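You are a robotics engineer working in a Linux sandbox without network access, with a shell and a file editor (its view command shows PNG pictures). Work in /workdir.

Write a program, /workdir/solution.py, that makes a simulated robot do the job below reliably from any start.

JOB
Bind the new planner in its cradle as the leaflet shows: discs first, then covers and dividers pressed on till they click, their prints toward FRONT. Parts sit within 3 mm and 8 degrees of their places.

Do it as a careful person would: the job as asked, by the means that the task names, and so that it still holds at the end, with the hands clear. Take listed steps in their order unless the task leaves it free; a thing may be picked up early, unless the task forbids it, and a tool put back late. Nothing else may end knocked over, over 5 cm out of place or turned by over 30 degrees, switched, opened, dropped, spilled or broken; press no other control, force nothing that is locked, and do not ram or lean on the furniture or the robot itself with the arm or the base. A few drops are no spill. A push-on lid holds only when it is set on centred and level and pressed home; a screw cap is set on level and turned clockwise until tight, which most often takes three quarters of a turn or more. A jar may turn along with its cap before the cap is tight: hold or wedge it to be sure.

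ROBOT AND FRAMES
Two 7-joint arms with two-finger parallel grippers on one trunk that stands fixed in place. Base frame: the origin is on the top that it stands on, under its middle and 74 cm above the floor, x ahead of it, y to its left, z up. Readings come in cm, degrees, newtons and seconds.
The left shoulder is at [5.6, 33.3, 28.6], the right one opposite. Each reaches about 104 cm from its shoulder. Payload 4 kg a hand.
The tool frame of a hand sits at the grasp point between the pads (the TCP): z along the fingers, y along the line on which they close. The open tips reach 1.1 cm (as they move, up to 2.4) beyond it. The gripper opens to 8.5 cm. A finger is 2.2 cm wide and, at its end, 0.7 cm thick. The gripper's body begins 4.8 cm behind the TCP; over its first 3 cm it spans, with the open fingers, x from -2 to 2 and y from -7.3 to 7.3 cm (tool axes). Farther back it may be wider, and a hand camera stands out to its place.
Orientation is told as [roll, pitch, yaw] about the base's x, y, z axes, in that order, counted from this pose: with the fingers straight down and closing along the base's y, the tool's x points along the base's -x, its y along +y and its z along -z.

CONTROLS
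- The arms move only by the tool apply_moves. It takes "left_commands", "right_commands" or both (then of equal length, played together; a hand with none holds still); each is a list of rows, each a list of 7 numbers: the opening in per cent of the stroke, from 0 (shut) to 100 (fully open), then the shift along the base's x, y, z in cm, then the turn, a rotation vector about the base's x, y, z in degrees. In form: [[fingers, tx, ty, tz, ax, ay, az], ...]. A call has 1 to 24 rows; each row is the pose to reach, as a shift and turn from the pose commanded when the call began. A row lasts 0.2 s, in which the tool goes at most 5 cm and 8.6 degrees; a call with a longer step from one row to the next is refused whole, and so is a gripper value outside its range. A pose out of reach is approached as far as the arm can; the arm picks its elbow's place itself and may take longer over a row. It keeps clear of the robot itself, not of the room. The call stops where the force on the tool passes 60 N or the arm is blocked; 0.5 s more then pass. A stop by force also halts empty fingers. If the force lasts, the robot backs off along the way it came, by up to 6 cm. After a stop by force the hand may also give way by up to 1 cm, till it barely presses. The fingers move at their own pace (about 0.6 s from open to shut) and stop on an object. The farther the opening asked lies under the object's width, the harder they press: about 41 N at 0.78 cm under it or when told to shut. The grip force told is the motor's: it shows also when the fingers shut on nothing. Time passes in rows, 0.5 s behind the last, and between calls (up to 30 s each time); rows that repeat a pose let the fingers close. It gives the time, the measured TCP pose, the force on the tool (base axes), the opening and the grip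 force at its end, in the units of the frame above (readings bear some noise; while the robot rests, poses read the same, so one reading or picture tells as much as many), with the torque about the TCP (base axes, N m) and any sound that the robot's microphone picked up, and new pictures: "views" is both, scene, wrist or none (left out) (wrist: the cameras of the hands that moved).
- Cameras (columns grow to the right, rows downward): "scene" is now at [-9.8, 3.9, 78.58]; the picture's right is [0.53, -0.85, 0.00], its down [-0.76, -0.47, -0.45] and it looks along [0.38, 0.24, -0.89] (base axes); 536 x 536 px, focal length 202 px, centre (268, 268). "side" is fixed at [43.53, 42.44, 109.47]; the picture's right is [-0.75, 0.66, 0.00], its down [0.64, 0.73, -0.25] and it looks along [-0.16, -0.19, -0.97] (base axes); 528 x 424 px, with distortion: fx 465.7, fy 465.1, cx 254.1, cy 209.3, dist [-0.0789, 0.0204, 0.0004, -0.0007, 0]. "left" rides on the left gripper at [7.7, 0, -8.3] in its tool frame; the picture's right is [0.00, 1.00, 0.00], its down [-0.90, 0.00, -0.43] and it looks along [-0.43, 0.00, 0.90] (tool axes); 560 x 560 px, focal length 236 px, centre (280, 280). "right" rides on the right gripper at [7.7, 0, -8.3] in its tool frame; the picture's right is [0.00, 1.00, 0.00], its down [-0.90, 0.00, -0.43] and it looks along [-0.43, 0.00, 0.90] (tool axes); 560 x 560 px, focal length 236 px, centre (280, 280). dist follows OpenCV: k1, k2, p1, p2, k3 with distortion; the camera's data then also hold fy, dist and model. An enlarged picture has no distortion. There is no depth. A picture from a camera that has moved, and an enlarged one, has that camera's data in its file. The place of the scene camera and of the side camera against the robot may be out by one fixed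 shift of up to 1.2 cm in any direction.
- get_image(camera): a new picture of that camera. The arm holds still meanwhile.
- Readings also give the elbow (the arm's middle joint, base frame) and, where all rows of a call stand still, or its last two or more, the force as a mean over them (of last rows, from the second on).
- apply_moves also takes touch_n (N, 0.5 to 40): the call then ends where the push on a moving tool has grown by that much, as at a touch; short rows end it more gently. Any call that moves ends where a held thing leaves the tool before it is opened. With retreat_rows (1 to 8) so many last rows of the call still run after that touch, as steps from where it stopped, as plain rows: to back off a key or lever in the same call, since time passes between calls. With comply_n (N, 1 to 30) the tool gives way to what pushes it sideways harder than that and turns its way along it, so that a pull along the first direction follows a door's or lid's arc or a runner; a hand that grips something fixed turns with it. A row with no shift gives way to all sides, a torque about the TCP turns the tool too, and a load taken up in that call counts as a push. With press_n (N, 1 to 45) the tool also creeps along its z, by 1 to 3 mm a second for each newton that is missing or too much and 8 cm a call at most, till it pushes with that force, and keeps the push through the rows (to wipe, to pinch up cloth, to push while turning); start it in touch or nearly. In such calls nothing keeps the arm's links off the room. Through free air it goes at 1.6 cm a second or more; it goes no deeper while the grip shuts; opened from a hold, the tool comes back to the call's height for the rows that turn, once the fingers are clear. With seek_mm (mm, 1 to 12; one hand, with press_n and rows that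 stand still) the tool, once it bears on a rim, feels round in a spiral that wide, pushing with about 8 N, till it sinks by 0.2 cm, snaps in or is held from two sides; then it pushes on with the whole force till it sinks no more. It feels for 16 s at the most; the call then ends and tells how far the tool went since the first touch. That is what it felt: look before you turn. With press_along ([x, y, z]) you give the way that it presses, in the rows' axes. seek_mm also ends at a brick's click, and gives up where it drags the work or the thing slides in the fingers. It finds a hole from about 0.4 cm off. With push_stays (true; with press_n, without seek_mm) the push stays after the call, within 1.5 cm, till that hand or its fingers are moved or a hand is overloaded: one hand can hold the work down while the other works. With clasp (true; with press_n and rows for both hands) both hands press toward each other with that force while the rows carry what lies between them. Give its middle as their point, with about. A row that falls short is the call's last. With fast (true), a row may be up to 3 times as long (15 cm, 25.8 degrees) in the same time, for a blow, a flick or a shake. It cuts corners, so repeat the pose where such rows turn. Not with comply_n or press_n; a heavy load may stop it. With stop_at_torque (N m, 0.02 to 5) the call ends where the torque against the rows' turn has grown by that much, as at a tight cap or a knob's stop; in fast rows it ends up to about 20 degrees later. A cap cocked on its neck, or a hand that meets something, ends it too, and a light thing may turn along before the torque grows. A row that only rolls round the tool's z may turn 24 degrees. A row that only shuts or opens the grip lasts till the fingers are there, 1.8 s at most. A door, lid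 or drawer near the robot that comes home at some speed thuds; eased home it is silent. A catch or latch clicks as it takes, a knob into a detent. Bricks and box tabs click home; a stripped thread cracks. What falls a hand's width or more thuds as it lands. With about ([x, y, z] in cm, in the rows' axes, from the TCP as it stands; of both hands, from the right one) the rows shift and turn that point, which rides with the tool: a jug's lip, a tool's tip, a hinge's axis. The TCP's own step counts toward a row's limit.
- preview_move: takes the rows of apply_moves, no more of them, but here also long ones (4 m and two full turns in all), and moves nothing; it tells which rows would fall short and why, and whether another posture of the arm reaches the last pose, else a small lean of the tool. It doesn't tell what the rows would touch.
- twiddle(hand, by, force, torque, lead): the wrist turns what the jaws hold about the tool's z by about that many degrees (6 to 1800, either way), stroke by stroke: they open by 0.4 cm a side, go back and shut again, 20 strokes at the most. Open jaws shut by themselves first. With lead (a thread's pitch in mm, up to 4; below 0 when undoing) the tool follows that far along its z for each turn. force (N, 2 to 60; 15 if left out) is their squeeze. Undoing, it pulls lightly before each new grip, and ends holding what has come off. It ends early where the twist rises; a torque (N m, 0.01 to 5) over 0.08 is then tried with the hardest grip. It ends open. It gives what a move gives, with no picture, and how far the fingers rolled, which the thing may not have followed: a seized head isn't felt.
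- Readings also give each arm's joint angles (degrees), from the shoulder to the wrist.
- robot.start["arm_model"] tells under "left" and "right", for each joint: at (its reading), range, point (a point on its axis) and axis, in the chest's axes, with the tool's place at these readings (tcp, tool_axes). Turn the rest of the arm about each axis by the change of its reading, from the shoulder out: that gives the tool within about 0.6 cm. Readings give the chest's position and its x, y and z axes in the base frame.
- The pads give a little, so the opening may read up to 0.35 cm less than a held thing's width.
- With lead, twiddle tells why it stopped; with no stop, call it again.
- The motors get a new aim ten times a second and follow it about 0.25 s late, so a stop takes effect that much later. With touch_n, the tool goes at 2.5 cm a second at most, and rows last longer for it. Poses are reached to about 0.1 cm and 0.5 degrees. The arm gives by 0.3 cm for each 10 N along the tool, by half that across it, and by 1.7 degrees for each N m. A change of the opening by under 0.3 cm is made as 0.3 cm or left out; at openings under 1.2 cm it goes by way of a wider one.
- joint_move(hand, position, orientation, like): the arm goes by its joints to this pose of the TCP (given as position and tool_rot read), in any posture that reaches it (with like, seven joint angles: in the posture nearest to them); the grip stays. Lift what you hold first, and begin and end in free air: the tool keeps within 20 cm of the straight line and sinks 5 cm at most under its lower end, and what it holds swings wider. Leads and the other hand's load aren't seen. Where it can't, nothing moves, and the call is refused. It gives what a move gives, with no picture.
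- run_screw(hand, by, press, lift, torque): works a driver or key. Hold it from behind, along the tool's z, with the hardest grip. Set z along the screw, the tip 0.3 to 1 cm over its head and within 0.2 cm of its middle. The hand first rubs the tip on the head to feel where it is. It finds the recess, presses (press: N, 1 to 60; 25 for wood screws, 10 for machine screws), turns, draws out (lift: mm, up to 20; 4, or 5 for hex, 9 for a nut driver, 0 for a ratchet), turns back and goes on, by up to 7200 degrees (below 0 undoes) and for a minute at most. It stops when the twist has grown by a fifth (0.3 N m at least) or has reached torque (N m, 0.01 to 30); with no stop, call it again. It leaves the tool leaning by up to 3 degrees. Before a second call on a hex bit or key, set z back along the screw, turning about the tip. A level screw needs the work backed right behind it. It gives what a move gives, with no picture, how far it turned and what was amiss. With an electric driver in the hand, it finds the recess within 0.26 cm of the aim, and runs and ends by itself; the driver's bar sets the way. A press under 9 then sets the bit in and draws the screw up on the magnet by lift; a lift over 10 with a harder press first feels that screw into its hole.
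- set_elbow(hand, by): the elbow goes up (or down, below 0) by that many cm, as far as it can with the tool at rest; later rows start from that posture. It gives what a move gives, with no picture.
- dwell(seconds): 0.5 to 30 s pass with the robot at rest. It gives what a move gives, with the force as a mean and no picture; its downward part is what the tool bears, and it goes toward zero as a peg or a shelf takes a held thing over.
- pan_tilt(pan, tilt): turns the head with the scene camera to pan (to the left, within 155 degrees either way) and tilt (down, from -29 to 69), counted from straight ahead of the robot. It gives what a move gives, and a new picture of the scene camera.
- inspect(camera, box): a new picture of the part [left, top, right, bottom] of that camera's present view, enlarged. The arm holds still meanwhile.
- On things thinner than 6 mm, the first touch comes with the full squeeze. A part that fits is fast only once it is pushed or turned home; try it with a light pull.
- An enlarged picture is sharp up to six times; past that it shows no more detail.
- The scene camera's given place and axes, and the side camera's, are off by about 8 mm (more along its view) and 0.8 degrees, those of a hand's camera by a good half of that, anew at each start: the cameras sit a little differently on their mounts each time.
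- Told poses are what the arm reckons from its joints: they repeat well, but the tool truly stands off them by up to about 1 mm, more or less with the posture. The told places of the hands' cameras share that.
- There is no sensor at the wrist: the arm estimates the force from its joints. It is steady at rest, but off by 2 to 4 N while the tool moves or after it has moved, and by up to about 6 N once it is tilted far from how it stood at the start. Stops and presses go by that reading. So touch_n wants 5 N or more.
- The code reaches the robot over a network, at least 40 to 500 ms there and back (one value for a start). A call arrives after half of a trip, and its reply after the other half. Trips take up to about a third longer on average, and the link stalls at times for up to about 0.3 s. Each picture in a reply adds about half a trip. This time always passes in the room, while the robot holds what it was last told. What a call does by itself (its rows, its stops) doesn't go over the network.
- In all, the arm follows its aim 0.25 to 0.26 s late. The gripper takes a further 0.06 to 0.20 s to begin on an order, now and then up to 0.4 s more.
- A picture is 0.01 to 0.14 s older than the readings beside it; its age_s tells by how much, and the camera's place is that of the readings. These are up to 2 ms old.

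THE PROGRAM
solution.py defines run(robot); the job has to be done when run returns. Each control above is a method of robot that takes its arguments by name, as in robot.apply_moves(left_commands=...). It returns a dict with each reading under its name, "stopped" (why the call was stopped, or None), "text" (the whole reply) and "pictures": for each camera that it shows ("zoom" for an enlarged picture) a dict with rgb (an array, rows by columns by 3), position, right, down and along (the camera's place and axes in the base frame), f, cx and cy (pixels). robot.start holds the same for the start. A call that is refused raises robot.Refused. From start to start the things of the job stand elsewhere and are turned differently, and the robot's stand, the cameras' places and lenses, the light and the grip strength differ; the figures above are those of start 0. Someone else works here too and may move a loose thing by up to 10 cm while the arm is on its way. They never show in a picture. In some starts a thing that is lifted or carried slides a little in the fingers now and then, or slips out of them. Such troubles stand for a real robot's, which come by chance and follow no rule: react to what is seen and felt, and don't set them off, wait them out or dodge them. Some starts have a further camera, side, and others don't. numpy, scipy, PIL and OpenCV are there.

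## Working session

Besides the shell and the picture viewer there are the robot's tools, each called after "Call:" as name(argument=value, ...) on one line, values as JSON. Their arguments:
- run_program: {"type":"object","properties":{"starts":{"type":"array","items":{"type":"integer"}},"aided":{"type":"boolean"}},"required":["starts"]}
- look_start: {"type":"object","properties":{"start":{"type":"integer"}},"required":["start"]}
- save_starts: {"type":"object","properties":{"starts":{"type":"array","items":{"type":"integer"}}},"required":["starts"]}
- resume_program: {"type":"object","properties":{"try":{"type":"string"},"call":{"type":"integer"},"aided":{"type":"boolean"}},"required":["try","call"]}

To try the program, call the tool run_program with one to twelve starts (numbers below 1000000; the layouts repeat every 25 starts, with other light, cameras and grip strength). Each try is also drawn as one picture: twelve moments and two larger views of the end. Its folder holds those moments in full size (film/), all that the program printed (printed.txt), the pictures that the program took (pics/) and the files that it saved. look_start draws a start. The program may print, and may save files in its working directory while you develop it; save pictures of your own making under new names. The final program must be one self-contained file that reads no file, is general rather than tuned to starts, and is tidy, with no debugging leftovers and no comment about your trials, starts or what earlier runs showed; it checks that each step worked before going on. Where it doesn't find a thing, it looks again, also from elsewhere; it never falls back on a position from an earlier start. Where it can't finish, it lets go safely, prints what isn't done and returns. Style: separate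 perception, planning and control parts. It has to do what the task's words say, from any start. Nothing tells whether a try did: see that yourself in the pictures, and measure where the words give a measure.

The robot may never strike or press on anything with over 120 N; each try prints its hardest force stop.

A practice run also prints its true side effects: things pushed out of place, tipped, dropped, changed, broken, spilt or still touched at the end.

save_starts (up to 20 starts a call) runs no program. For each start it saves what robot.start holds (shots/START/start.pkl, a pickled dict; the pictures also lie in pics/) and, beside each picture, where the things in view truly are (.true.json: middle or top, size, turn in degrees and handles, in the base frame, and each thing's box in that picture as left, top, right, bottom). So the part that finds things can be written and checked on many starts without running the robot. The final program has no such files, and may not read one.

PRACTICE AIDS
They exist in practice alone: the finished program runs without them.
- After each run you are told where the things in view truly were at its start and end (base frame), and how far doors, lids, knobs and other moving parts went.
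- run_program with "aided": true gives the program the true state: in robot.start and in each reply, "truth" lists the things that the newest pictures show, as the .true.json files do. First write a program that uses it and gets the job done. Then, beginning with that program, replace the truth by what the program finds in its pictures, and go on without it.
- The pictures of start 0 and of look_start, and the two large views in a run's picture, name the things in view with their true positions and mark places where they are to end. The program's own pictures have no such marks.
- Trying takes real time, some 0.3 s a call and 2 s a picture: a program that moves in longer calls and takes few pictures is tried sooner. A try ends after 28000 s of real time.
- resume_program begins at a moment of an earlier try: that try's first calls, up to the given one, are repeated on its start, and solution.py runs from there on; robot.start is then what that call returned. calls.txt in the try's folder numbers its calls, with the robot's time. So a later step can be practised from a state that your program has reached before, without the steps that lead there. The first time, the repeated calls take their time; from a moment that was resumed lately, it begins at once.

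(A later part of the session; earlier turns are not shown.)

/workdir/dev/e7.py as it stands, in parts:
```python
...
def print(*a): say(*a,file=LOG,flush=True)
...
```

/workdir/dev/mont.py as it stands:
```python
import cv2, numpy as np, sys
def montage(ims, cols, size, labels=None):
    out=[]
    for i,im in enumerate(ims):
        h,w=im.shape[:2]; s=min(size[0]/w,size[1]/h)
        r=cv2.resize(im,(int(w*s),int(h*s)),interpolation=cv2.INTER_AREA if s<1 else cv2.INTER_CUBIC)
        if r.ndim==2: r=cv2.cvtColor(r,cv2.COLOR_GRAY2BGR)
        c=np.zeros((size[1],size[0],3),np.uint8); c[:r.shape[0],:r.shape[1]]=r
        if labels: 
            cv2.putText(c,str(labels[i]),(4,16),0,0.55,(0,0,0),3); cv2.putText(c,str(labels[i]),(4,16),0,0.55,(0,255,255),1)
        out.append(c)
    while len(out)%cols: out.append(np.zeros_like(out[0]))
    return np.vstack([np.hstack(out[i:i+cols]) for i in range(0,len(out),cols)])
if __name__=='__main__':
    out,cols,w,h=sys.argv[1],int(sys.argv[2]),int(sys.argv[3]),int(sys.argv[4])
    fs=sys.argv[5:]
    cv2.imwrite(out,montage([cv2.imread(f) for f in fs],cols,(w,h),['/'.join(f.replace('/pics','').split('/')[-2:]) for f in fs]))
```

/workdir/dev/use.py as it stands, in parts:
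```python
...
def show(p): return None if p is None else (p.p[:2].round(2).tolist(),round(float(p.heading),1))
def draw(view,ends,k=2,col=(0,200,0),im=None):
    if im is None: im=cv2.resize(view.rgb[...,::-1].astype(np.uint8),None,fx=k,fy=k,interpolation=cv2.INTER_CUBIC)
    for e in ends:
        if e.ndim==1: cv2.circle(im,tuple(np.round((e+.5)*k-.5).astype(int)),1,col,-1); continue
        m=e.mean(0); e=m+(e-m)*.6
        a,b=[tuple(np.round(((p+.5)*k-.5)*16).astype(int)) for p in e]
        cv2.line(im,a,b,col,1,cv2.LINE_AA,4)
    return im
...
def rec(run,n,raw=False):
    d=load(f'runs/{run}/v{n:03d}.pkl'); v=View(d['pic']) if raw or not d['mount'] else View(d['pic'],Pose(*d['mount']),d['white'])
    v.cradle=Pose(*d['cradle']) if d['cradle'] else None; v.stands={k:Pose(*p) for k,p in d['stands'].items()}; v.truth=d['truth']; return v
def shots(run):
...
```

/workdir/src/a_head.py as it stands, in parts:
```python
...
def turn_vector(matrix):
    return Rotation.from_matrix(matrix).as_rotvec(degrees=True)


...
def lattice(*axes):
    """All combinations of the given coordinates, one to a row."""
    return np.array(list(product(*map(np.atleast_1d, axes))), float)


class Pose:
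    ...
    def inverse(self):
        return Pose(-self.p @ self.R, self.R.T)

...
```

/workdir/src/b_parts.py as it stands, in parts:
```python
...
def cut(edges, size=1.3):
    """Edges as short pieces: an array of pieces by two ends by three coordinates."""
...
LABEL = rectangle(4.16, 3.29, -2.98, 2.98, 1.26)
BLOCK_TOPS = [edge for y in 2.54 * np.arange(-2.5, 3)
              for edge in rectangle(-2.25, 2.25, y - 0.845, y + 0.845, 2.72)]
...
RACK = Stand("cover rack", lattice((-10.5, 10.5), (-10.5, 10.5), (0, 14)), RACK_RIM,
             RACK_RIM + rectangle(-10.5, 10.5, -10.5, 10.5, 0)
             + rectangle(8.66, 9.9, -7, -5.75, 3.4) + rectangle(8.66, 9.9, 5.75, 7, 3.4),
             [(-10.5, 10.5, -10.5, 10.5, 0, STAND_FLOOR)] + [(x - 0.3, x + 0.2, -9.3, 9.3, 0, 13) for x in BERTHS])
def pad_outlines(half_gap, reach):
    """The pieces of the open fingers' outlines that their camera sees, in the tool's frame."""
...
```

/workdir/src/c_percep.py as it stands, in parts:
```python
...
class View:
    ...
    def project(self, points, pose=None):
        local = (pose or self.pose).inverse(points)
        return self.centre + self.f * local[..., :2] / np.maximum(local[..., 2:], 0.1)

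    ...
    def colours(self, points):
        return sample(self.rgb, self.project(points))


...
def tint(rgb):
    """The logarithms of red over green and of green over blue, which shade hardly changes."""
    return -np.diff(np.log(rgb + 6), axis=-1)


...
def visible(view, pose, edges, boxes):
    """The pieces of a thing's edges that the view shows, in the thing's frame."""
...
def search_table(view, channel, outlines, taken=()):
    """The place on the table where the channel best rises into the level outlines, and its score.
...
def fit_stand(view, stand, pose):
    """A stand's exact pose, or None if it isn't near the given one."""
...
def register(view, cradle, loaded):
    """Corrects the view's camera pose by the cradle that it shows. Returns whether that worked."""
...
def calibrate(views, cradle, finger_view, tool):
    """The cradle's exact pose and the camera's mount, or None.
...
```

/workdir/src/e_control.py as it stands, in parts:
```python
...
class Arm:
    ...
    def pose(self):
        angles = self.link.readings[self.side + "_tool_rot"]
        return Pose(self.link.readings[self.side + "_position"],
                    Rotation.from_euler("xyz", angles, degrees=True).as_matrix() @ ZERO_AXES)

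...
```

```bash
cd /workdir; cat src/d_plan.py src/e_control.py
```

```text
# ======================================================================================
# Planning
# ======================================================================================

DOWN = np.diag([1.0, -1.0, -1.0])  # fingers down, closing along y, with the camera in front
UPPER_ARM, FOREARM, WRIST_SETBACK = 42.1, 31.4, 31.0
TIP_REACH, FINGER_HALF_WIDTH = 2.35, 1.1
ROLLS = range(-15, 16, 3)
RELEASE_HEIGHT = POST_TOP - 1.0  # of a sheet's lower edge, when both its corners are in their grooves


def leaning(angle):
    """The hand leant to the front, with the fingers pointing down and back."""
    return turn(angle * Y) @ DOWN


def fingertips_at(point, axes):
    return Pose(point - TIP_REACH * axes[:, 2], axes)


def survey_poses(shoulder):
    """Places from which a hand overlooks its side of the table."""
    return [Pose((shoulder[0] + x, shoulder[1] * spread, z), DOWN)
            for x, spread, z in ((24, 1, 40), (26, 0.7, 32), (26, 1.5, 42))]


def parking_pose(shoulder):
    return Pose((shoulder[0] + 39, shoulder[1] * 1.35, 38), DOWN)


# Places to look from, each in the frame of what is looked at.
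CALIBRATION_POSES = [Pose((4, 0, 21), turn(angle * Z) @ DOWN) for angle in (90, -90, 0)]
SLOT_LOOKOUT = Pose((6, 0, 13), leaning(30))
RACK_LOOKOUT = Pose((8, 0, 36), leaning(10))
BOARD_LOOKOUT = Pose((5, 8, 22), leaning(15))


def watching_pose(cradle, shoulder):
    """Where the free hand watches the sheets from: in front of the cradle, toward its own side."""
    side = np.sign(cradle.inverse(shoulder)[1])
    return cradle @ on_table(0, 0, 35 * side) @ Pose((25, 0, 23.5), leaning(55))


def waiting_pose(cradle, shoulder):
    """Where the free hand waits, clear of the working arm."""
    return watching_pose(cradle, shoulder) + (4, 30 * np.sign(shoulder[1]), 3)


def posture_for(pose, shoulder):
    """The joint angles for a pose with the elbow straight over the line from shoulder to wrist."""
    wrist = pose(-WRIST_SETBACK * Z) - shoulder
    bend = np.arccos(np.clip((wrist @ wrist - UPPER_ARM ** 2 - FOREARM ** 2) / (2 * UPPER_ARM * FOREARM), -1, 1))
    lift = (np.arctan2(length(wrist[:2]), wrist[2])
            - np.arctan2(FOREARM * np.sin(bend), UPPER_ARM + FOREARM * np.cos(bend)))
    bearing, lift, bend = np.degrees([np.arctan2(wrist[1], wrist[0]), lift, bend])
    forearm = turn(bearing * Z) @ turn((lift + bend) * Y)
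    twist, flex, roll = Rotation.from_matrix(forearm.T @ pose.R @ turn(180 * Z)).as_euler("ZYZ", degrees=True)
    mirror = -np.sign(shoulder[1])
    return np.array([mirror * bearing, lift, 0, bend, -mirror * twist, flex, -mirror * roll])


def elbow_room(pose, shoulder):
    """How far a pose is from folding the arm against itself."""
    local = pose.inverse(shoulder)
    return min(length(local + WRIST_SETBACK * Z) - 24.5, 2 * (length(local[:2]) - 11.2))


def next_disc(in_slots, on_board, cradle, board):
    """The holder to take from and the slot to fill, or None if the board has no disc that is wanted."""
    for holder in np.argsort(length(board(HOLDERS) - cradle(30 * X))):
        for slot in (0, 6, 1, 5, 2, 4, 3):
            if in_slots[slot] is None and on_board[holder] == DISC_COLOURS[slot]:
                return holder, slot
    return None


def disc_plan(slot):
    """The grasp in the disc's frame, and where the disc is let go in the cradle's.

    Beside a post there is no room for a finger: such a disc is held by its front and let roll in.
    """
    axes = leaning(30)
    if slot in (0, len(SLOTS) - 1):
        return fingertips_at(0.8 * X + FINGER_HALF_WIDTH * axes[:, 0], axes), Pose(SLOTS[slot] + (1.0, 0, 1.1))
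    return fingertips_at(-0.5 * axes[:, 2], axes), Pose(SLOTS[slot] + (-0.1, 0, 0.15))


def groove_pose(cradle, sheet, height):
    return cradle @ Pose((GROOVES[SHEETS.index(sheet)], 0, height))


def over_sheet(y, z, roll):
    """A tool pose in a sheet's frame, rolled in its plane, with the lower corner of the fingertips at z."""
    drop = FINGER_HALF_WIDTH * abs(np.sin(np.radians(roll)))
    return fingertips_at((0, y, z + drop), turn(roll * X) @ turn(90 * Z) @ DOWN)


def roomiest(poses, places, shoulder):
    """Of tool poses in a sheet's frame, the most central and upright that leaves the arm room at its places."""
    def merit(pose):
        room = min(elbow_room(place @ pose, shoulder) for place in places)
        return min(room, 2.0) - 0.06 * abs(pose(TIP_REACH * Z)[1]) - 1.2 * abs(pose.R[1, 2])
    return max(poses, key=merit)


def sheet_grasp(sheet, places, shoulder):
    spots = np.arange(-5, 6) if sheet.tab is None else sheet.tab + np.array([-1, 0, 1])
    return roomiest([over_sheet(y, sheet.height - grip_depth(sheet), roll) for y, roll in product(spots, ROLLS)],
                    places, shoulder)


def sheet_press(sheet, spot, seat, shoulder):
    """The tool pose at which the corner of the shut fingertips lies on a bound sheet's top at the spot."""
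    poses = [over_sheet(spot + FINGER_HALF_WIDTH * np.sign(roll), sheet.height, roll) for roll in ROLLS if roll]
    return seat @ roomiest(poses, [seat + -1.5 * Z], shoulder)


def press_spots(sheet):
    """Where to press a sheet: as near its middle as the top can be reached, then to either side."""
    if sheet.tab:
        inner = np.sign(sheet.tab) * (abs(sheet.tab) - TAB_HALF_LENGTH + 0.8)
        return [inner] * 5
    return [0, 0, 3.5, -1, 0] if sheet.tab is None else [0, 0, 1.2, -1.2, 0]


def grip_depth(sheet):
    """The deepest grip at which the fingers stay over the sheets that are already bound."""
    cover_top = SHEETS[0].seat + SHEETS[0].height
    return 2.0 if sheet is SHEETS[0] else RELEASE_HEIGHT + sheet.height - cover_top - 0.3


# ======================================================================================
# Control
# ======================================================================================

ZERO_AXES = np.diag([-1.0, 1.0, -1.0])  # the tool's axes at a roll, pitch and yaw of zero


class Trouble(Exception):
    """The job can't go on."""


class Slipped(Exception):
    """The fingers don't hold what they should."""


class Link:
    """The calls to the robot, with its newest readings and the sounds that it has heard."""

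    def __init__(self, robot):
        self.robot, self.readings, self.sounds = robot, dict(robot.start), []

    def call(self, control, **arguments):
        reply = getattr(self.robot, control)(**arguments)
        self.readings.update(reply)
        if reply.get("heard"):
            self.sounds.append(str(reply["heard"]))
        return reply

    def heard_click(self):
        return any("snap" in sound or "click" in sound for sound in self.sounds)


def interpolate(start, goals, step):
    """The poses, a row apart, from the start through the goals; each with the goals then left."""
    for number, goal in enumerate(goals):
        shift, spin = goal.p - start.p, turn_vector(goal.R @ start.R.T)
        count = int(max(length(shift) / step, length(spin) / 8)) + 1
        for k in range(1, count + 1):
            yield Pose(start.p + shift * k / count, turn(spin * k / count) @ start.R), goals[number + k // count:]
        start = goal


class Arm:
    """One arm with its gripper and camera."""

    def __init__(self, link, side):
        self.link, self.side = link, side
        chest = Pose(link.readings["chest position"], np.transpose(link.readings["chest axes"]))
        joints = chest(link.readings["arm_model"][side]["point"])
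        self.shoulder = np.array([*joints[0, :2], joints[1, 2]])
        self.opening = 100
        self.mount, self.white = Pose(), 1.0
        self.frame = View(link.call("get_image", camera=side)["pictures"][side])
        self.camera = self.pose.inverse @ self.frame.told

    @property
    def pose(self):
        angles = self.link.readings[self.side + "_tool_rot"]
        return Pose(self.link.readings[self.side + "_position"],
                    Rotation.from_euler("xyz", angles, degrees=True).as_matrix() @ ZERO_AXES)

    @property
    def gap(self):
        return self.link.readings[self.side + "_finger_gap"]

    def look(self, points=None):
        """A new view, enlarged to the points if some are given."""
        if points is None:
            return View(self.link.call("get_image", camera=self.side)["pictures"][self.side], self.mount, self.white)
        pixels = self.frame.project(points, self.pose @ self.camera @ self.mount)
        side = int(min(np.ptp(pixels, axis=0).max() + 24, *self.frame.size))
        left, top = np.clip((pixels.min(0) + pixels.max(0) - side) / 2, 0, self.frame.size - side).astype(int).tolist()
        reply = self.link.call("inspect", camera=self.side, box=[left, top, left + side, top + side])
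        return View(reply["pictures"]["zoom"], self.mount, self.white)

    def move(self, *goals, opening=None, step=4.5, touch=None):
        """Goes straight through the goals. With touch (N) it may end early; returns whether it did."""
        self.opening = self.opening if opening is None else opening
        while goals:
            start = self.pose
            way = list(interpolate(start, goals, step))[:20]
            rows = [[self.opening, *(pose.p - start.p).tolist(), *turn_vector(pose.R @ start.R.T).tolist()]
                    for pose, _ in way]
            options = {"touch_n": touch} if touch else {}
            stopped = self.link.call("apply_moves", **{self.side + "_commands": rows}, **options)["stopped"]
            end, goals = way[-1]
            if stopped and "left the tool" in stopped:
                raise Slipped()
            if stopped and touch:
                return True
            if stopped or length(self.pose.p - end.p) > 2.5:
                raise Trouble(f"the {self.side} arm didn't get to {end.p.round(1)} ({stopped or 'out of reach'})")
        return False

    def swing(self, goal):
        """Goes through free air by the joints, into a good posture."""
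        angles = Rotation.from_matrix(goal.R @ ZERO_AXES).as_euler("xyz", degrees=True)
        try:
            self.link.call("joint_move", hand=self.side, position=goal.p.tolist(), orientation=angles.tolist(),
                           like=posture_for(goal, self.shoulder).tolist())
        except self.link.robot.Refused:
            pass
        if length(self.pose.p - goal.p) > 1 or length(turn_vector(goal.R @ self.pose.R.T)) > 3:
            self.move(goal)

    def settle(self, goal, points):
        """Corrects the pose till the points, which ride with the tool, are where the goal puts them."""
        for _ in range(5):
            if length(self.pose(points) - goal(points)).max() < 0.05:
                return
            self.move(goal, step=1.5)

    def fingers(self, opening):
        self.opening = opening
        self.link.call("apply_moves", **{self.side + "_commands": [[opening, 0, 0, 0, 0, 0, 0]] * 2})

    def check_hold(self, thickness):
        if not 0.5 * thickness < self.gap < thickness + 0.3:
            raise Slipped()
```

```bash
cd /workdir; cat src/f_job.py; cat dev/wrap.py dev/use.py dev/ed.py
```

```text
# ======================================================================================
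# The job
# ======================================================================================

class Job:
    def __init__(self, robot):
        self.link = Link(robot)
        self.hand, self.watcher = Arm(self.link, "left"), Arm(self.link, "right")
        self.cradle = None
        self.stands = {}
        self.berths = {}
        self.in_slots = [None] * len(SLOTS)
        self.bound = []

    def do(self):
        self.find_cradle()
        self.measure_cradle()
        self.find_stands()
        self.set_discs()
        self.bind_sheets()

    # ---- Finding things

    def find_cradle(self):
        """Overlooks the table with both hands, and gives the work to the arm nearest to the cradle."""
        arms = [self.hand, self.watcher]
        for poses in zip(*(survey_poses(arm.shoulder) for arm in arms)):
            for arm, pose in zip(arms, poses):
                arm.swing(pose)
            for arm, other in (arms, arms[::-1]):
                self.cradle = spot_cradle(arm.look())
                if self.cradle and self.cradle.p[1] * arm.shoulder[1] > 0:
                    self.hand, self.watcher = arm, other
                    self.watcher.swing(parking_pose(other.shoulder))
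                    return
        raise Trouble("the cradle wasn't found")

    def measure_cradle(self):
        """Looks at the cradle from all round, which also tells how the camera sits on the hand."""
        for height in (0, 3):
            views = []
            for pose in CALIBRATION_POSES:
                self.hand.swing(self.cradle @ pose + height * Z)
                view = self.hand.look(self.cradle(CRADLE_CORNERS))
                if register(view, self.cradle, loaded=False):
                    views.append(view)
            fingers = self.hand.look(self.hand.pose(lattice((-1.5, 1.5), (-5.2, 5.2), (-2, 1.5))))
            result = len(views) == len(CALIBRATION_POSES) and calibrate(views, self.cradle, fingers, self.hand.pose)
            if result:
                self.hand.white = measure_white(views[-1], self.cradle)
                self.cradle, self.hand.mount = result
                return
            self.find_cradle()
        raise Trouble("the cradle couldn't be measured")

    def find_stands(self):
        for pose in survey_poses(self.hand.shoulder):
            self.hand.move(pose, opening=100)
            view, found = self.hand.look(), {}
            for stand in (BOARD, RACK):
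                taken = [self.cradle.p] + [other.p for other in found.values() if other]
                found[stand.name] = spot_stand(view, stand, taken)
            if all(found.values()):
                self.stands = found
                return
        raise Trouble("the disc board and the cover rack weren't both found")

    def measure_stand(self, stand, lookout):
        """A stand's pose as it is now, and the view that shows it."""
        for height in (0, 3, 6):
            pose = self.stands[stand.name]
            self.hand.move(pose @ lookout + height * Z)
            view = self.hand.look(pose(stand.corners))
            pose = self.stands[stand.name] = fit_stand(view, stand, pose)
            if pose:
                return pose, view
            self.find_stands()
        raise Trouble(f"the {stand.name} couldn't be measured")

    def check_cradle(self):
        """Measures the cradle anew from where the hand is; returns the view."""
        view = self.hand.look(self.cradle(CRADLE_CORNERS))
        self.cradle = refit(view, self.cradle, CRADLE_OUTER_EDGES, CRADLE_BOXES + CRADLE_LOAD) or self.cradle
        return view

    def check_stand(self, stand):
        """Measures a stand anew from right above it."""
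        pose = self.stands[stand.name]
        return refit(self.hand.look(), pose, stand.edges, stand.boxes) or pose

    # ---- The discs

    def set_discs(self):
        for _ in range(3 * len(SLOTS)):
            self.hand.move(self.cradle @ SLOT_LOOKOUT)
            self.in_slots = read_discs(self.check_cradle(), self.cradle, SLOTS)
            if tuple(self.in_slots) == DISC_COLOURS:
                return
            board, view = self.measure_stand(BOARD, BOARD_LOOKOUT)
            choice = next_disc(self.in_slots, read_discs(view, board, HOLDERS), self.cradle, board)
            if choice is None:
                break
            try:
                self.set_disc(board, *choice)
            except Slipped:
                self.hand.move(self.hand.pose + 5 * Z, opening=22)
        raise Trouble("a disc is missing")

    def set_disc(self, board, holder, slot):
        hand = self.hand
        grasp, release = disc_plan(slot)
        hand.move(board @ Pose(HOLDERS[holder]) @ grasp + 4 * Z, opening=22)
        disc = self.check_stand(BOARD) @ Pose(HOLDERS[holder])
        pick, place = disc @ grasp, self.cradle @ release @ grasp
        if hand.move(pick, step=0.5, touch=10):
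            raise Slipped()
        hand.fingers(0)
        hand.check_hold(DISC_THICKNESS)
        staging = self.cradle @ Pose((7.5, SLOTS[slot][1], 8.3)) @ grasp
        way_in = self.cradle @ Pose((7.5, np.clip(self.cradle.inverse(disc.p)[1], -15, 15), 8.3)) @ grasp
        hand.move(pick + 5.3 * Z, way_in, staging, place + 3 * Z)
        hand.check_hold(DISC_THICKNESS)
        hand.move(place, step=0.5, touch=8)
        hand.fingers(15)
        back = hand.pose @ Pose(-3 * Z)
        hand.move(back, back + 5 * Z, step=2.5)

    # ---- The covers and dividers

    def bind_sheets(self):
        self.hand.move(self.cradle @ Pose((8, 0, 34), DOWN))
        self.watcher.swing(waiting_pose(self.cradle, self.watcher.shoulder))
        for sheet in SHEETS:
            for _ in range(4):
                try:
                    grasp = self.take_sheet(sheet)
                    self.insert_sheet(sheet, grasp)
                    break
                except Slipped:
                    self.hand.move(self.hand.pose + 5 * Z, opening=30)
            else:
                raise Trouble(f"the {sheet.name} couldn't be taken")
            self.press_sheet(sheet)
            self.bound.append(sheet)

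    def take_sheet(self, sheet):
        hand = self.hand
        self.watcher.move(waiting_pose(self.cradle, self.watcher.shoulder))
        hand.swing(self.stands[RACK.name] @ RACK_LOOKOUT)
        rack, view = self.measure_stand(RACK, RACK_LOOKOUT)
        self.berths = self.berths or read_berths(view, rack)
        berth = rack @ Pose((self.berths[sheet], 0, STAND_FLOOR))
        grasp = sheet_grasp(sheet, [berth, groove_pose(self.cradle, sheet, RELEASE_HEIGHT)], hand.shoulder)
        hand.move(berth @ grasp + 4 * Z, opening=30)
        berth = self.check_stand(RACK) @ Pose((self.berths[sheet], 0, STAND_FLOOR))
        if hand.move(berth @ grasp, step=0.5, touch=10):
            raise Slipped()
        hand.fingers(0)
        hand.check_hold(SHEET_THICKNESS)
        hand.move(berth @ grasp + 15.5 * Z, self.cradle @ Pose((5, 0, 16.3)) @ grasp)
        hand.move(self.cradle @ Pose((4, 0, POST_TOP + 2.5)) @ grasp,
                  groove_pose(self.cradle, sheet, POST_TOP + 2.5) @ grasp, step=2.5)
        hand.check_hold(SHEET_THICKNESS)
        return grasp

    def watch_sheet(self, sheet, expected):
        """The pose of a sheet over the cradle, as the free hand sees it."""
        lookout = watching_pose(self.cradle, self.watcher.shoulder)
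        for shift in ((0, 0, 0), (3, 0, 2), (0, 0, -3)):
            if length(self.watcher.pose.p - lookout.p - shift) > 0.5:
                self.watcher.move(lookout + shift)
            view = self.watcher.look(np.vstack([self.cradle(CRADLE_CORNERS), expected(sheet_outline(sheet))[:, 0]]))
            if register(view, self.cradle, loaded=True):
                view.rgb /= measure_white(view, self.cradle)
                pose = fit_sheet(view, sheet, expected, self.cradle)
                if pose and name_sheet(view, pose) is sheet:
                    return pose
        raise Trouble(f"the {sheet.name} isn't seen over the cradle with its print toward FRONT")

    def measure_grasp(self, sheet, grasp):
        self.hand.check_hold(SHEET_THICKNESS)
        return self.watch_sheet(sheet, self.hand.pose @ grasp.inverse).inverse @ self.hand.pose

    def insert_sheet(self, sheet, grasp):
        hand = self.hand
        corners = lattice(0, (-sheet.half_length, sheet.half_length), 0)
        self.link.sounds.clear()
        for offset in (0, 0, 0.08, -0.08, 0.15, -0.15):
            self.check_cradle()
            groove = groove_pose(self.cradle, sheet, 0) @ Pose(offset * X)
            grasp = self.measure_grasp(sheet, grasp)
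            hand.settle((groove + (POST_TOP + 0.4) * Z) @ grasp, grasp.inverse(corners))
            hand.move((groove + RELEASE_HEIGHT * Z) @ grasp, step=0.3, touch=6)
            grasp = self.measure_grasp(sheet, grasp)
            heights = (hand.pose @ grasp.inverse)(corners)[:, 2]
            if heights.max() < POST_TOP - 0.6 and np.ptp(heights) < 0.5:
                hand.fingers(20)
                return
            hand.move(hand.pose + (POST_TOP + 1.5 - heights.min()) * Z, step=1.5)
        raise Trouble(f"the {sheet.name} doesn't go into its grooves")

    def press_sheet(self, sheet):
        hand = self.hand
        seat = groove_pose(self.cradle, sheet, sheet.seat)
        hand.move(hand.pose + 2 * Z)
        self.watch_sheet(sheet, seat)
        for spot, force in zip(press_spots(sheet), (20, 30, 40, 40, 40)):
            press = sheet_press(sheet, spot, seat, hand.shoulder)
            hand.move(press + 1.5 * Z, opening=0)
            hand.move(press + (-0.5 - 0.05 * force) * Z, step=0.3, touch=force)
            hand.move(press + 1.5 * Z)
            if self.link.heard_click():
                break
        else:
            raise Trouble(f"the {sheet.name} didn't click")
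        self.watch_sheet(sheet, seat)
        hand.move(press + (4, 0, 8))


def run(robot):
    job = Job(robot)
    try:
        job.do()
    except (Trouble, robot.Refused) as reason:
        print("Not done:", reason)


# ---------------- dev logging ----------------
import time as _time, pickle as _pickle, traceback as _tb
np.set_printoptions(suppress=True,linewidth=200,precision=2)
_LOG=open('log.txt','w'); _SC={}; _ST={'n':0,'job':None}
def _log(*a): print(*a,file=_LOG,flush=True)
def _fmt(r):
    if isinstance(r,Pose): return f'<{r.p} {turn_vector(r.R)}>'
    if isinstance(r,(Sheet,Stand)): return r.name
    if isinstance(r,dict): return {_fmt(k):_fmt(v) for k,v in r.items()}
    if isinstance(r,(tuple,list)): return '('+' '.join(str(_fmt(x)) for x in r)+')'
    if isinstance(r,(float,np.floating)): return round(float(r),2)
    if isinstance(r,View): return 'view'
    return r
def _spy(name,score=None,extra=None):
    if name not in globals(): return
    f=globals()[name]
    def g(*a,**k):
        r=f(*a,**k); _SC[name]=r
        if score!='quiet': _log('  *',name,_fmt(r),_fmt(_SC[score][1]) if score in _SC else '',extra(r,*a) if extra else '')
        return r
    globals()[name]=g
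for _n in('search_table','fit_edges','best_fit'): _spy(_n,'quiet')
for _n,_s in(('spot_cradle','search_table'),('spot_stand','search_table'),('fit_stand','best_fit'),('register','best_fit'),('calibrate','fit_edges'),('read_discs',None),('read_berths',None),('next_disc',None),('sheet_grasp',None),('stand_in_place',None),('find_strays',None),('fit_disc',None),('stray_plan',None),('discs_seated',None)): _spy(_n,_s)
_spy('refit','fit_edges',lambda r,v,p,e,b:('C' if e is CRADLE_OUTER_EDGES else 'B' if e is BOARD.edges else 'R',_SC['fit_edges'][0]))
_spy('name_sheet',None,lambda r,v,p:_fmt(face_look(v,p)))
_spy('fit_sheet','fit_edges',lambda r,v,s,p,c:'' if r is None else f'REL {_fmt(c.inverse@r)} MOVED {_fmt(p.inverse@r)}')
class _R:
    def __init__(s,r): s.r=r; s.start=r.start; s.Refused=r.Refused
    def __getattr__(s,name):
        def f(**k):
            _ST['n']+=1
            try: r=getattr(s.r,name)(**k)
            except s.r.Refused as e: _log(_ST['n'],name,'REFUSED',e); raise
            h=k.get('hand') or k.get('camera') or ('left' if 'left_commands' in k else 'right')
            if name in('get_image','inspect'):
                j=_ST['job']; a=[x for x in(j.hand,j.watcher) if x.side==h][0] if j else None
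                p=list(r['pictures'].values())[0]
                _pickle.dump(dict(pic=p,tool=(r.get(h+'_position'),r.get(h+'_tool_rot')),mount=(a.mount.p,a.mount.R) if a else None,white=a.white if a else 1,truth=r.get('truth'),cradle=(j.cradle.p,j.cradle.R) if j and j.cradle else None,stands={n:(q.p,q.R) for n,q in j.stands.items() if q} if j else None),open(f"v{_ST['n']:03d}.pkl",'wb'))
                _log(_ST['n'],name,h,_tb.extract_stack()[-4].name,r.get('heard') or '')
            elif name=='preview_move': _log(_ST['n'],name,r['text'][:300])
            else:
                notes=[l for l in r['text'].split('\n') if l and not l.startswith(('left_','right_','time_s','chest','head','truth')) and 'allow a turn' not in l]
                who=[x.name for x in _tb.extract_stack()[:-2] if x.name not in('move','swing','fingers')][-1]
                _log(_ST['n'],who,'J' if name=='joint_move' else '',h[0],r['time_s'],r[h+'_position'],r[h+'_tool_rot'],'F',r[h+'_ft_force'],'gap',r[h+'_finger_gap'],'q',np.round(r[h+'_joint angles']).astype(int),*(['STOP',r['stopped'][11:60]] if r['stopped'] else []),*[x[:110] for x in notes if not x.startswith('stopped')])
            return r
        return f
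_run=run; _init=Job.__init__
def _i(s,r): _init(s,r); _ST['job']=s
Job.__init__=_i
def run(robot):
    try: _run(_R(robot))
    except BaseException: _log(_tb.format_exc()); raise
    j=_ST['job']; _log('END',j.in_slots,[s.name for s in j.bound],j.link.readings['time_s'])
import pickle, json, glob, sys, time, os
for _f in sorted(glob.glob('/workdir/src/*.py')): exec(compile(open(_f).read(),_f,'exec'))
sys.path.insert(0,'/workdir/dev')
from mont import montage
np.set_printoptions(suppress=True,linewidth=170,precision=2)
def load(f): return pickle.load(open(f,'rb'))
def show(p): return None if p is None else (p.p[:2].round(2).tolist(),round(float(p.heading),1))
def draw(view,ends,k=2,col=(0,200,0),im=None):
    if im is None: im=cv2.resize(view.rgb[...,::-1].astype(np.uint8),None,fx=k,fy=k,interpolation=cv2.INTER_CUBIC)
    for e in ends:
        if e.ndim==1: cv2.circle(im,tuple(np.round((e+.5)*k-.5).astype(int)),1,col,-1); continue
        m=e.mean(0); e=m+(e-m)*.6
        a,b=[tuple(np.round(((p+.5)*k-.5)*16).astype(int)) for p in e]
        cv2.line(im,a,b,col,1,cv2.LINE_AA,4)
    return im
SC=[]
def spy(name):
    f=globals()[name]
    def g(*a,**k):
        r=f(*a,**k); SC.append((name,r[1] if isinstance(r,tuple) else r)); return r
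    globals()[name]=g
for _n in('search_table','fit_edges','best_fit','edge_share'): spy(_n)
def last(name,n=1): return np.round([v for k,v in SC if k==name][-n:],2)
import re
def rec(run,n,raw=False):
    d=load(f'runs/{run}/v{n:03d}.pkl'); v=View(d['pic']) if raw or not d['mount'] else View(d['pic'],Pose(*d['mount']),d['white'])
    v.cradle=Pose(*d['cradle']) if d['cradle'] else None; v.stands={k:Pose(*p) for k,p in d['stands'].items()}; v.truth=d['truth']; return v
def shots(run):
    tool={}; out=[]
    for l in open(f'runs/{run}/log.txt'):
        m=re.match(r'(\d+) \w+ J? ([lr]) [\d.]+ (\[.*?\]) (\[.*?\])',l)
        if m: tool[m[2]]=Pose(eval(m[3]),Rotation.from_euler('xyz',eval(m[4]),degrees=True).as_matrix()@ZERO_AXES)
        m=re.match(r'(\d+) (inspect|get_image) (\w+) (\w+)',l)
        if m: out.append((int(m[1]),m[3][0],m[4],tool.get(m[3][0])))
    return out
def sub(f,a,b):
    s=open(f).read(); assert a in s,(f,a); open(f,'w').write(s.replace(a,b))
def between(f,a,b,new):
    s=open(f).read(); i=s.index(a); j=s.index(b,i) if b else len(s); open(f,'w').write(s[:i]+new+s[j:])
A,B,C,D,E,F=['/workdir/src/'+n+'.py' for n in('a_head','b_parts','c_percep','d_plan','e_control','f_job')]; W='/workdir/dev/wrap.py'
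```

View /workdir/start0/pics/000_side.png

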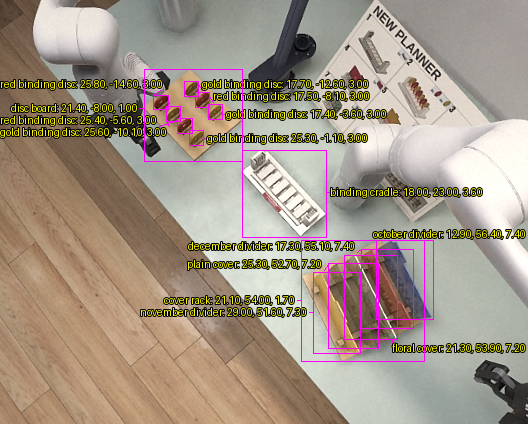

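```bash
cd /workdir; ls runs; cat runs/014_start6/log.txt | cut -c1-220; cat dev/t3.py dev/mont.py
```

```text
003_start9
004_start9
005_start11
006_start9
007_start9
008_start0
008_start1
008_start10
008_start2
008_start3
008_start4
008_start5
008_start6
008_start7
008_start8
009_start0
009_start1
009_start13
009_start16
009_start6
009_start8
010_start0
010_start1
010_start13
010_start16
010_start6
010_start8
011_start1
012_start1
013_start1
014_start0
014_start1
014_start13
014_start6
1 get_image left __init__ 
2 get_image right __init__ 
3 find_cradle J l 7.8 [29.97, 33.05, 39.95] [0.1, 0.0, -179.8] F [1.3, -0.8, 0.2] gap 8.51 q [  0 -10   0  98   0  92   0]
4 find_cradle J r 13.1 [29.96, -33.0, 40.03] [0.2, 0.1, 179.9] F [0.9, -0.1, -0.8] gap 8.51 q [ -2 -10  -1  98   0  92   0]
5 get_image left find_cradle 
  * spot_cradle None 0.26 
6 get_image right find_cradle 
  * spot_cradle None 0.5 
7 find_cradle J l 16.4 [32.05, 23.06, 31.94] [0.0, -0.1, -179.9] F [-0.9, -2.3, -1.5] gap 8.51 q [ 18  -3  -3 108   0  76 -20]
8 find_cradle J r 18.2 [31.97, -23.14, 31.99] [0.3, 0.1, 179.9] F [1.6, -0.4, -0.2] gap 8.51 q [ 16  -4  -4 108   0  76 -21]
9 get_image left find_cradle 
  * spot_cradle None 0.27 
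10 get_image right find_cradle 
  * spot_cradle None 0.43 
11 find_cradle J l 23.2 [31.99, 49.49, 42.02] [0.1, 0.0, -179.8] F [0.1, -2.7, -0.5] gap 8.51 q [-22  -1  10  87   0  94  32]
12 find_cradle J r 26.6 [32.0, -49.51, 41.94] [-0.1, 0.2, 179.9] F [0.5, 0.8, -0.5] gap 8.51 q [-8 -2 24 87  0 94 32]
13 get_image left find_cradle 
  * spot_cradle None 0.33 
14 get_image right find_cradle 
  * spot_cradle <[ 18.   -32.43   0.  ] [0. 0. 0.]> 0.57 
15 find_cradle J l 30.4 [45.02, 44.57, 37.97] [0.1, -0.1, 179.9] F [0.3, -1.1, -2.0] gap 8.51 q [-16  13   0  78   0  89  17]
16 measure_cradle J r 34.0 [21.97, -32.43, 20.94] [-0.1, 0.0, -90.0] F [1.1, -0.3, -0.2] gap 8.51 q [  5 -14   3 138   1  56  87]
17 inspect right measure_cradle 
  * register True 0.87 
18 measure_cradle J r 44.2 [21.98, -32.43, 20.98] [-0.1, 0.0, 90.3] F [-0.2, -0.4, -0.2] gap 8.51 q [ -1 -14  -2 138   0  56 -90]
19 inspect right measure_cradle 
  * register True 0.91 
20 measure_cradle J r 49.8 [21.99, -32.42, 20.94] [0.2, -0.1, 179.7] F [0.6, -0.5, -0.8] gap 8.51 q [  4 -14   1 138   1  56  -3]
21 inspect right measure_cradle 
  * register True 0.94 
22 inspect right measure_cradle 
  * calibrate (<[ 17.86 -31.97   0.  ] [ 0.    0.   -0.04]> <[-0.19  0.12 -1.19] [ 0.26 -0.03  0.1 ]>) 0.87 
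END [None, None, None, None, None, None, None] [] 49.8
exec(open('/workdir/dev/use.py').read())
for s in (0,1,6,8,13,16):
    d=f'runs/010_start{s}/'; T={t['name']:t for t in json.load(open(d+'truth.json'))}
    tr=lambda n:(T[n]['centre'][:2],T[n]['yaw']-90) if n in T else None
    t=time.time(); vo=View(load(d+'survey_o.pkl')); print(s,'other',show(spot_cradle(vo)),last('search_table'))
    v=View(load(d+'survey_w.pkl')); C=spot_cradle(v); print('  cradle',show(C),last('search_table'),tr('binding cradle'))
    V=[View(load(d+f'cal{i}.pkl')) for i in range(5)]
    ok=[register(x,C,False) for x in V]; C,m=calibrate(V,C); print('  cal',last('best_fit',5),show(C),m.p,turn_vector(m.R),last('fit_edges'))
    w=measure_white(V[3],C); print('  white',w); v=View(load(d+'survey_w.pkl'),m,w)
    B=spot_stand(v,BOARD,[C.p]); R=spot_stand(v,RACK,[C.p,B.p]); print('  spot',show(B),show(R),last('search_table',2)); spot_stand(v,RACK,[C.p,B.p,R.p]);spot_stand(v,BOARD,[C.p,B.p]); print('  false',last('search_table',2))
    vb=View(load(d+'board.pkl'),m,w); B=fit_stand(vb,BOARD,B); print('  board',show(B),tr('disc board'),last('edge_share',2))
    vr=View(load(d+'rack.pkl'),m,w); R2=fit_stand(vr,RACK,R); print('  rack',show(R2),tr('cover rack'),last('edge_share',2)); R=R2 or R
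    o=View(load(d+'obs.pkl')); register(o,C,True); print('  obs',last('best_fit'),round(time.time()-t,1))
    print('  berths',*[np.r_[np.median(tint(c),0),np.std(tint(c)[:,0]),np.median(lightness(c))] for x in BERTHS for c in [vr.colours(R(lattice(x+np.array([.5,.7,.9,1.1]),np.linspace(-7,7,40),11.5)))]])
    a=np.radians(np.linspace(-30,70,21)); arc=np.stack([np.sin(a),0*a,np.cos(a)],1)*2.0
    print('  holders',*[np.median(tint(vb.colours(B(h+arc))),0) for h in HOLDERS],'wood',np.median(tint(vb.colours(B(lattice((-1,0,1,7),np.linspace(-9,9,20),.8)))),0))
import cv2, numpy as np, sys
def montage(ims, cols, size, labels=None):
    out=[]
    for i,im in enumerate(ims):
        h,w=im.shape[:2]; s=min(size[0]/w,size[1]/h)
        r=cv2.resize(im,(int(w*s),int(h*s)),interpolation=cv2.INTER_AREA if s<1 else cv2.INTER_CUBIC)
        if r.ndim==2: r=cv2.cvtColor(r,cv2.COLOR_GRAY2BGR)
        c=np.zeros((size[1],size[0],3),np.uint8); c[:r.shape[0],:r.shape[1]]=r
        if labels: 
            cv2.putText(c,str(labels[i]),(4,16),0,0.55,(0,0,0),3); cv2.putText(c,str(labels[i]),(4,16),0,0.55,(0,255,255),1)
        out.append(c)
    while len(out)%cols: out.append(np.zeros_like(out[0]))
    return np.vstack([np.hstack(out[i:i+cols]) for i in range(0,len(out),cols)])
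if __name__=='__main__':
    out,cols,w,h=sys.argv[1],int(sys.argv[2]),int(sys.argv[3]),int(sys.argv[4])
    fs=sys.argv[5:]
    cv2.imwrite(out,montage([cv2.imread(f) for f in fs],cols,(w,h),['/'.join(f.replace('/pics','').split('/')[-2:]) for f in fs]))
```

```bash
cd /workdir; cat > /tmp/a.py <<'E'
exec(open('/workdir/dev/use.py').read())
ims=[]
for run,n in (('014_start6',6),('014_start6',10),('014_start6',14),('014_start13',6),('014_start0',5),('014_start1',5)):
    v=rec(run,n); pose,score=search_table(v,lightness,BLOCK_TOPS+LABEL+LABEL)
    pts=pose(lattice((3.5,3.7,3.9),np.linspace(-2.7,2.7,12),1.26)); lab=v.colours(pts)
    print(run,n,show(pose),score,np.percentile(tint(lab)[:,0],(25,50,75,90)))
    im=draw(v,v.project(pose(cut(BLOCK_TOPS+LABEL))),4)
    c=(v.project(pose.p[None])[0]*4).astype(int); ims.append(im[max(0,c[1]-150):c[1]+150,max(0,c[0]-330):c[0]+330])
cv2.imwrite('pics/a.png',montage(ims,2,(660,300)))
E
python3 /tmp/a.py
```

```text
014_start6 6 ([18.3, -32.1], 0.0) 0.504806 [0.04 0.12 0.24 0.28]
014_start6 10 ([18.6, -31.82], 0.0) 0.4334035 [0.01 0.05 0.16 0.18]
014_start6 14 ([18.0, -32.43], 0.0) 0.57461065 [0.26 0.37 0.45 0.55]
014_start13 6 ([18.0, -32.04], 0.0) 0.5593847 [0.18 0.3  0.38 0.49]
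014_start0 5 ([18.6, 23.62], 0.0) 0.4752282 [0.17 0.29 0.37 0.45]
014_start1 5 ([18.9, 32.62], 0.0) 0.55335987 [0.11 0.24 0.36 0.53]
```

View /workdir/pics/a.png

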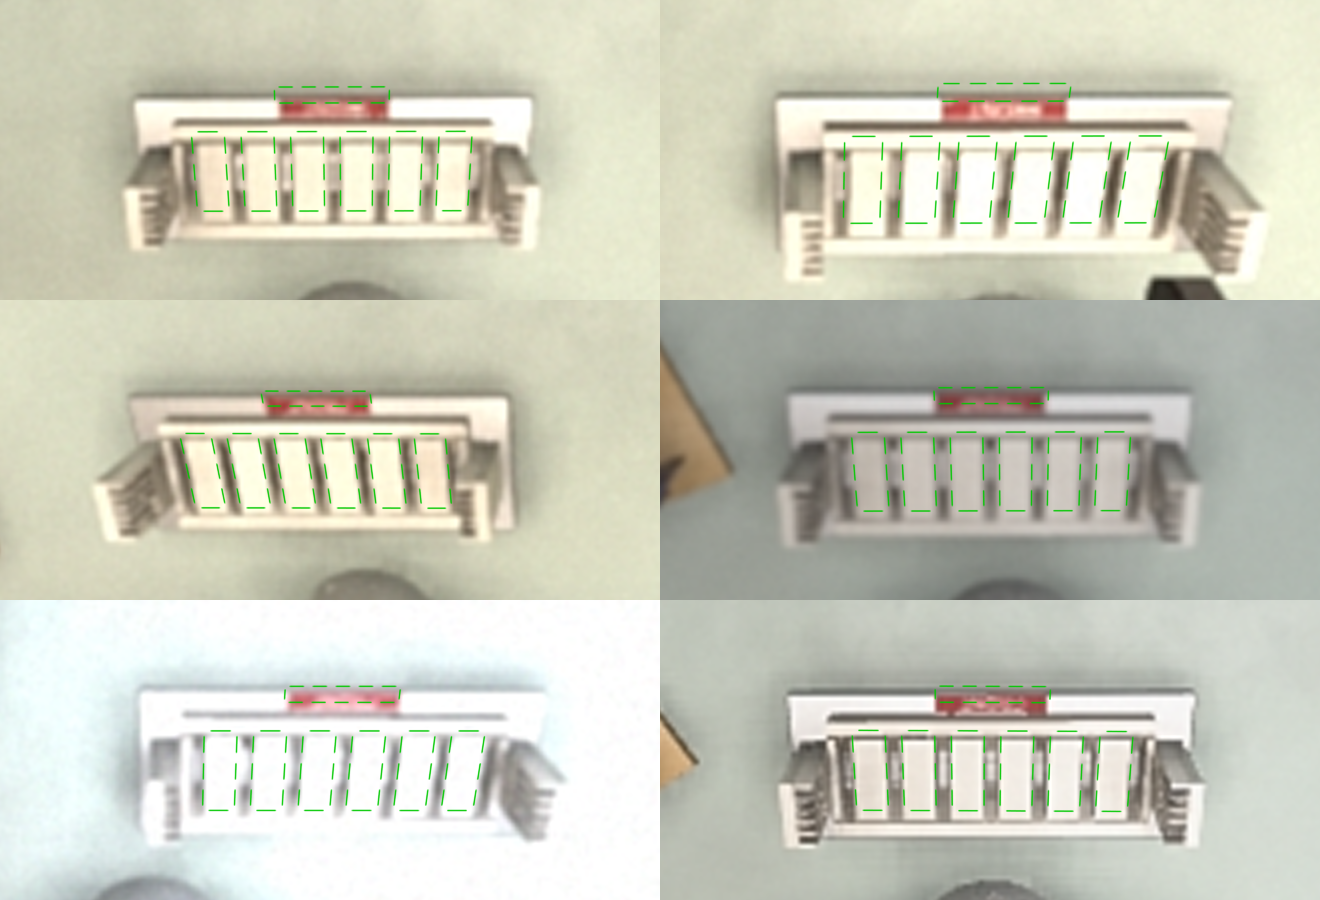

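```bash
cd /workdir; cat > /tmp/a.py <<'E'
exec(open('/workdir/dev/use.py').read())
ims=[]
for run in ('012_start1','013_start1'):
    print([(n,h,c) for n,h,c,t in shots(run)][-30:])
run='013_start1'
for n,h,c,t in shots(run):
    if c=='check_stand' and t.p[2]>12:
        v=rec(run,n); R=v.stands['cover rack']; ims.append(draw(v,v.project(R(visible(v,R,RACK.edges,RACK.boxes))),1))
    if c=='measure_stand' and t.p[2]>30:
        v=rec(run,n); R=fit_stand(v,RACK,v.stands['cover rack']); ims.append(draw(v,v.project(R(visible(v,R,RACK.edges,RACK.boxes))),1))
for run in ('014_start1','014_start6'):
    n,h,c,t=shots(run)[-1]; v=rec(run,n); ims.append(draw(v,[],1))
cv2.imwrite('pics/a.png',montage(ims,2,(600,600)))
E
python3 /tmp/a.py
```

```text
[(75, 'l', 'measure_stand'), (84, 'l', 'set_discs'), (86, 'l', 'measure_stand'), (95, 'l', 'set_discs'), (100, 'l', 'measure_stand'), (106, 'l', 'insert_sheet'), (108, 'r', 'watch_sheet'), (115, 'r', 'watch_sheet'), (118, 'r', 'watch_sheet'), (126, 'r', 'watch_sheet'), (130, 'l', 'measure_stand'), (136, 'l', 'insert_sheet'), (138, 'r', 'watch_sheet'), (145, 'r', 'watch_sheet'), (148, 'r', 'watch_sheet'), (152, 'r', 'watch_sheet'), (156, 'l', 'measure_stand'), (162, 'l', 'insert_sheet'), (164, 'r', 'watch_sheet'), (168, 'r', 'watch_sheet'), (170, 'l', 'insert_sheet'), (171, 'r', 'watch_sheet'), (177, 'r', 'watch_sheet'), (180, 'r', 'watch_sheet'), (184, 'r', 'watch_sheet'), (188, 'l', 'measure_stand'), (194, 'l', 'insert_sheet'), (196, 'r', 'watch_sheet'), (200, 'r', 'watch_sheet'), (203, 'r', 'watch_sheet')]
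[(13, 'l', 'measure_cradle'), (15, 'l', 'find_stands'), (17, 'l', 'check_cradle'), (19, 'l', 'measure_stand'), (21, 'l', 'check_stand'), (29, 'l', 'check_cradle'), (31, 'l', 'measure_stand'), (33, 'l', 'check_stand'), (41, 'l', 'check_cradle'), (43, 'l', 'measure_stand'), (45, 'l', 'check_stand'), (53, 'l', 'check_cradle'), (55, 'l', 'measure_stand'), (57, 'l', 'check_stand'), (65, 'l', 'check_cradle'), (67, 'l', 'measure_stand'), (69, 'l', 'check_stand'), (77, 'l', 'check_cradle'), (79, 'l', 'measure_stand'), (81, 'l', 'check_stand'), (89, 'l', 'check_cradle'), (91, 'l', 'measure_stand'), (93, 'l', 'check_stand'), (101, 'l', 'check_cradle'), (107, 'l', 'measure_stand'), (109, 'l', 'check_stand'), (114, 'l', 'check_cradle'), (116, 'r', 'watch_sheet'), (123, 'r', 'watch_sheet'), (126, 'r', 'watch_sheet')]
```

View /workdir/pics/a.png

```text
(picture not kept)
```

```bash
cd /workdir; sed -i 's/cv2.resize(view.rgb\[...,::-1\].astype/cv2.resize(view.rgb[...,::-1].clip(0,255).astype/' dev/use.py; cat > /tmp/a.py <<'E'
exec(open('/workdir/dev/use.py').read())
ims=[]
for run in ('014_start0','014_start1','014_start6','014_start13'):
    S=[s for s in shots(run) if s[2]=='measure_cradle']
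    cams=[t.inverse@rec(run,n).told for n,h,c,t in shots(run) if t and h==S[0][1]]
    print(run,np.mean([c.p for c in cams],0).round(3),np.mean([c.R[:,2] for c in cams],0).round(4).tolist())
    V=[rec(run,s[0],True) for s in S]; C=V[0].cradle
    [register(v,C,False) for v in V[:3]]
    C2,m=calibrate(V[:3],C,V[3],S[3][3]); print(show(C2),C2.heading,m.p,turn_vector(m.R),V[3].f,V[3].size,V[3].centre)
    v=V[3]; v.pose=v.told@m; v.rgb=255*(v.rgb/255)**.6
    im=draw(v,v.project(S[3][3](pad_outlines(4.27,1.05))),3)
    for y in (-4.5,4.5):
        c=(v.project(S[3][3]([[0,y,-0.3]]))[0]*3).astype(int); ims.append(im[max(0,c[1]-330):c[1]+330,max(0,c[0]-200):c[0]+200])
cv2.imwrite('pics/a.png',montage(ims,4,(330,540)))
E
python3 /tmp/a.py
```

```text
014_start0 [ 7.73  0.02 -8.33] [-0.431, -0.0001, 0.9023]
([18.03, 23.0], 0.1) 0.1292221325394158 [ 0.23 -0.19 -0.15] [-0.47  0.33 -0.39] 414.8 [560 560] [278.6 138.2]
014_start1 [ 7.65  0.06 -8.33] [-0.4303, 0.0003, 0.9027]
([18.11, 32.88], 0.2) 0.18231884073421348 [-0.38  0.44 -0.06] [0.21 0.29 0.35] 416.1 [560 560] [279.5 138.6]
014_start6 [ 7.61  0.   -8.21] [-0.4316, -0.0004, 0.9021]
([17.86, -31.97], -0.0) -0.03617922400172611 [-0.19  0.12 -1.19] [ 0.26 -0.03  0.1 ] 412.2 [560 560] [282.1 132.1]
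014_start13 [ 7.71 -0.   -8.32] [-0.4302, -0.0011, 0.9028]
([18.01, -31.87], -0.2) -0.23490285277118808 [-0.44 -0.05 -0.33] [0.44 0.21 0.17] 416.1 [560 560] [284.8 136.9]
```

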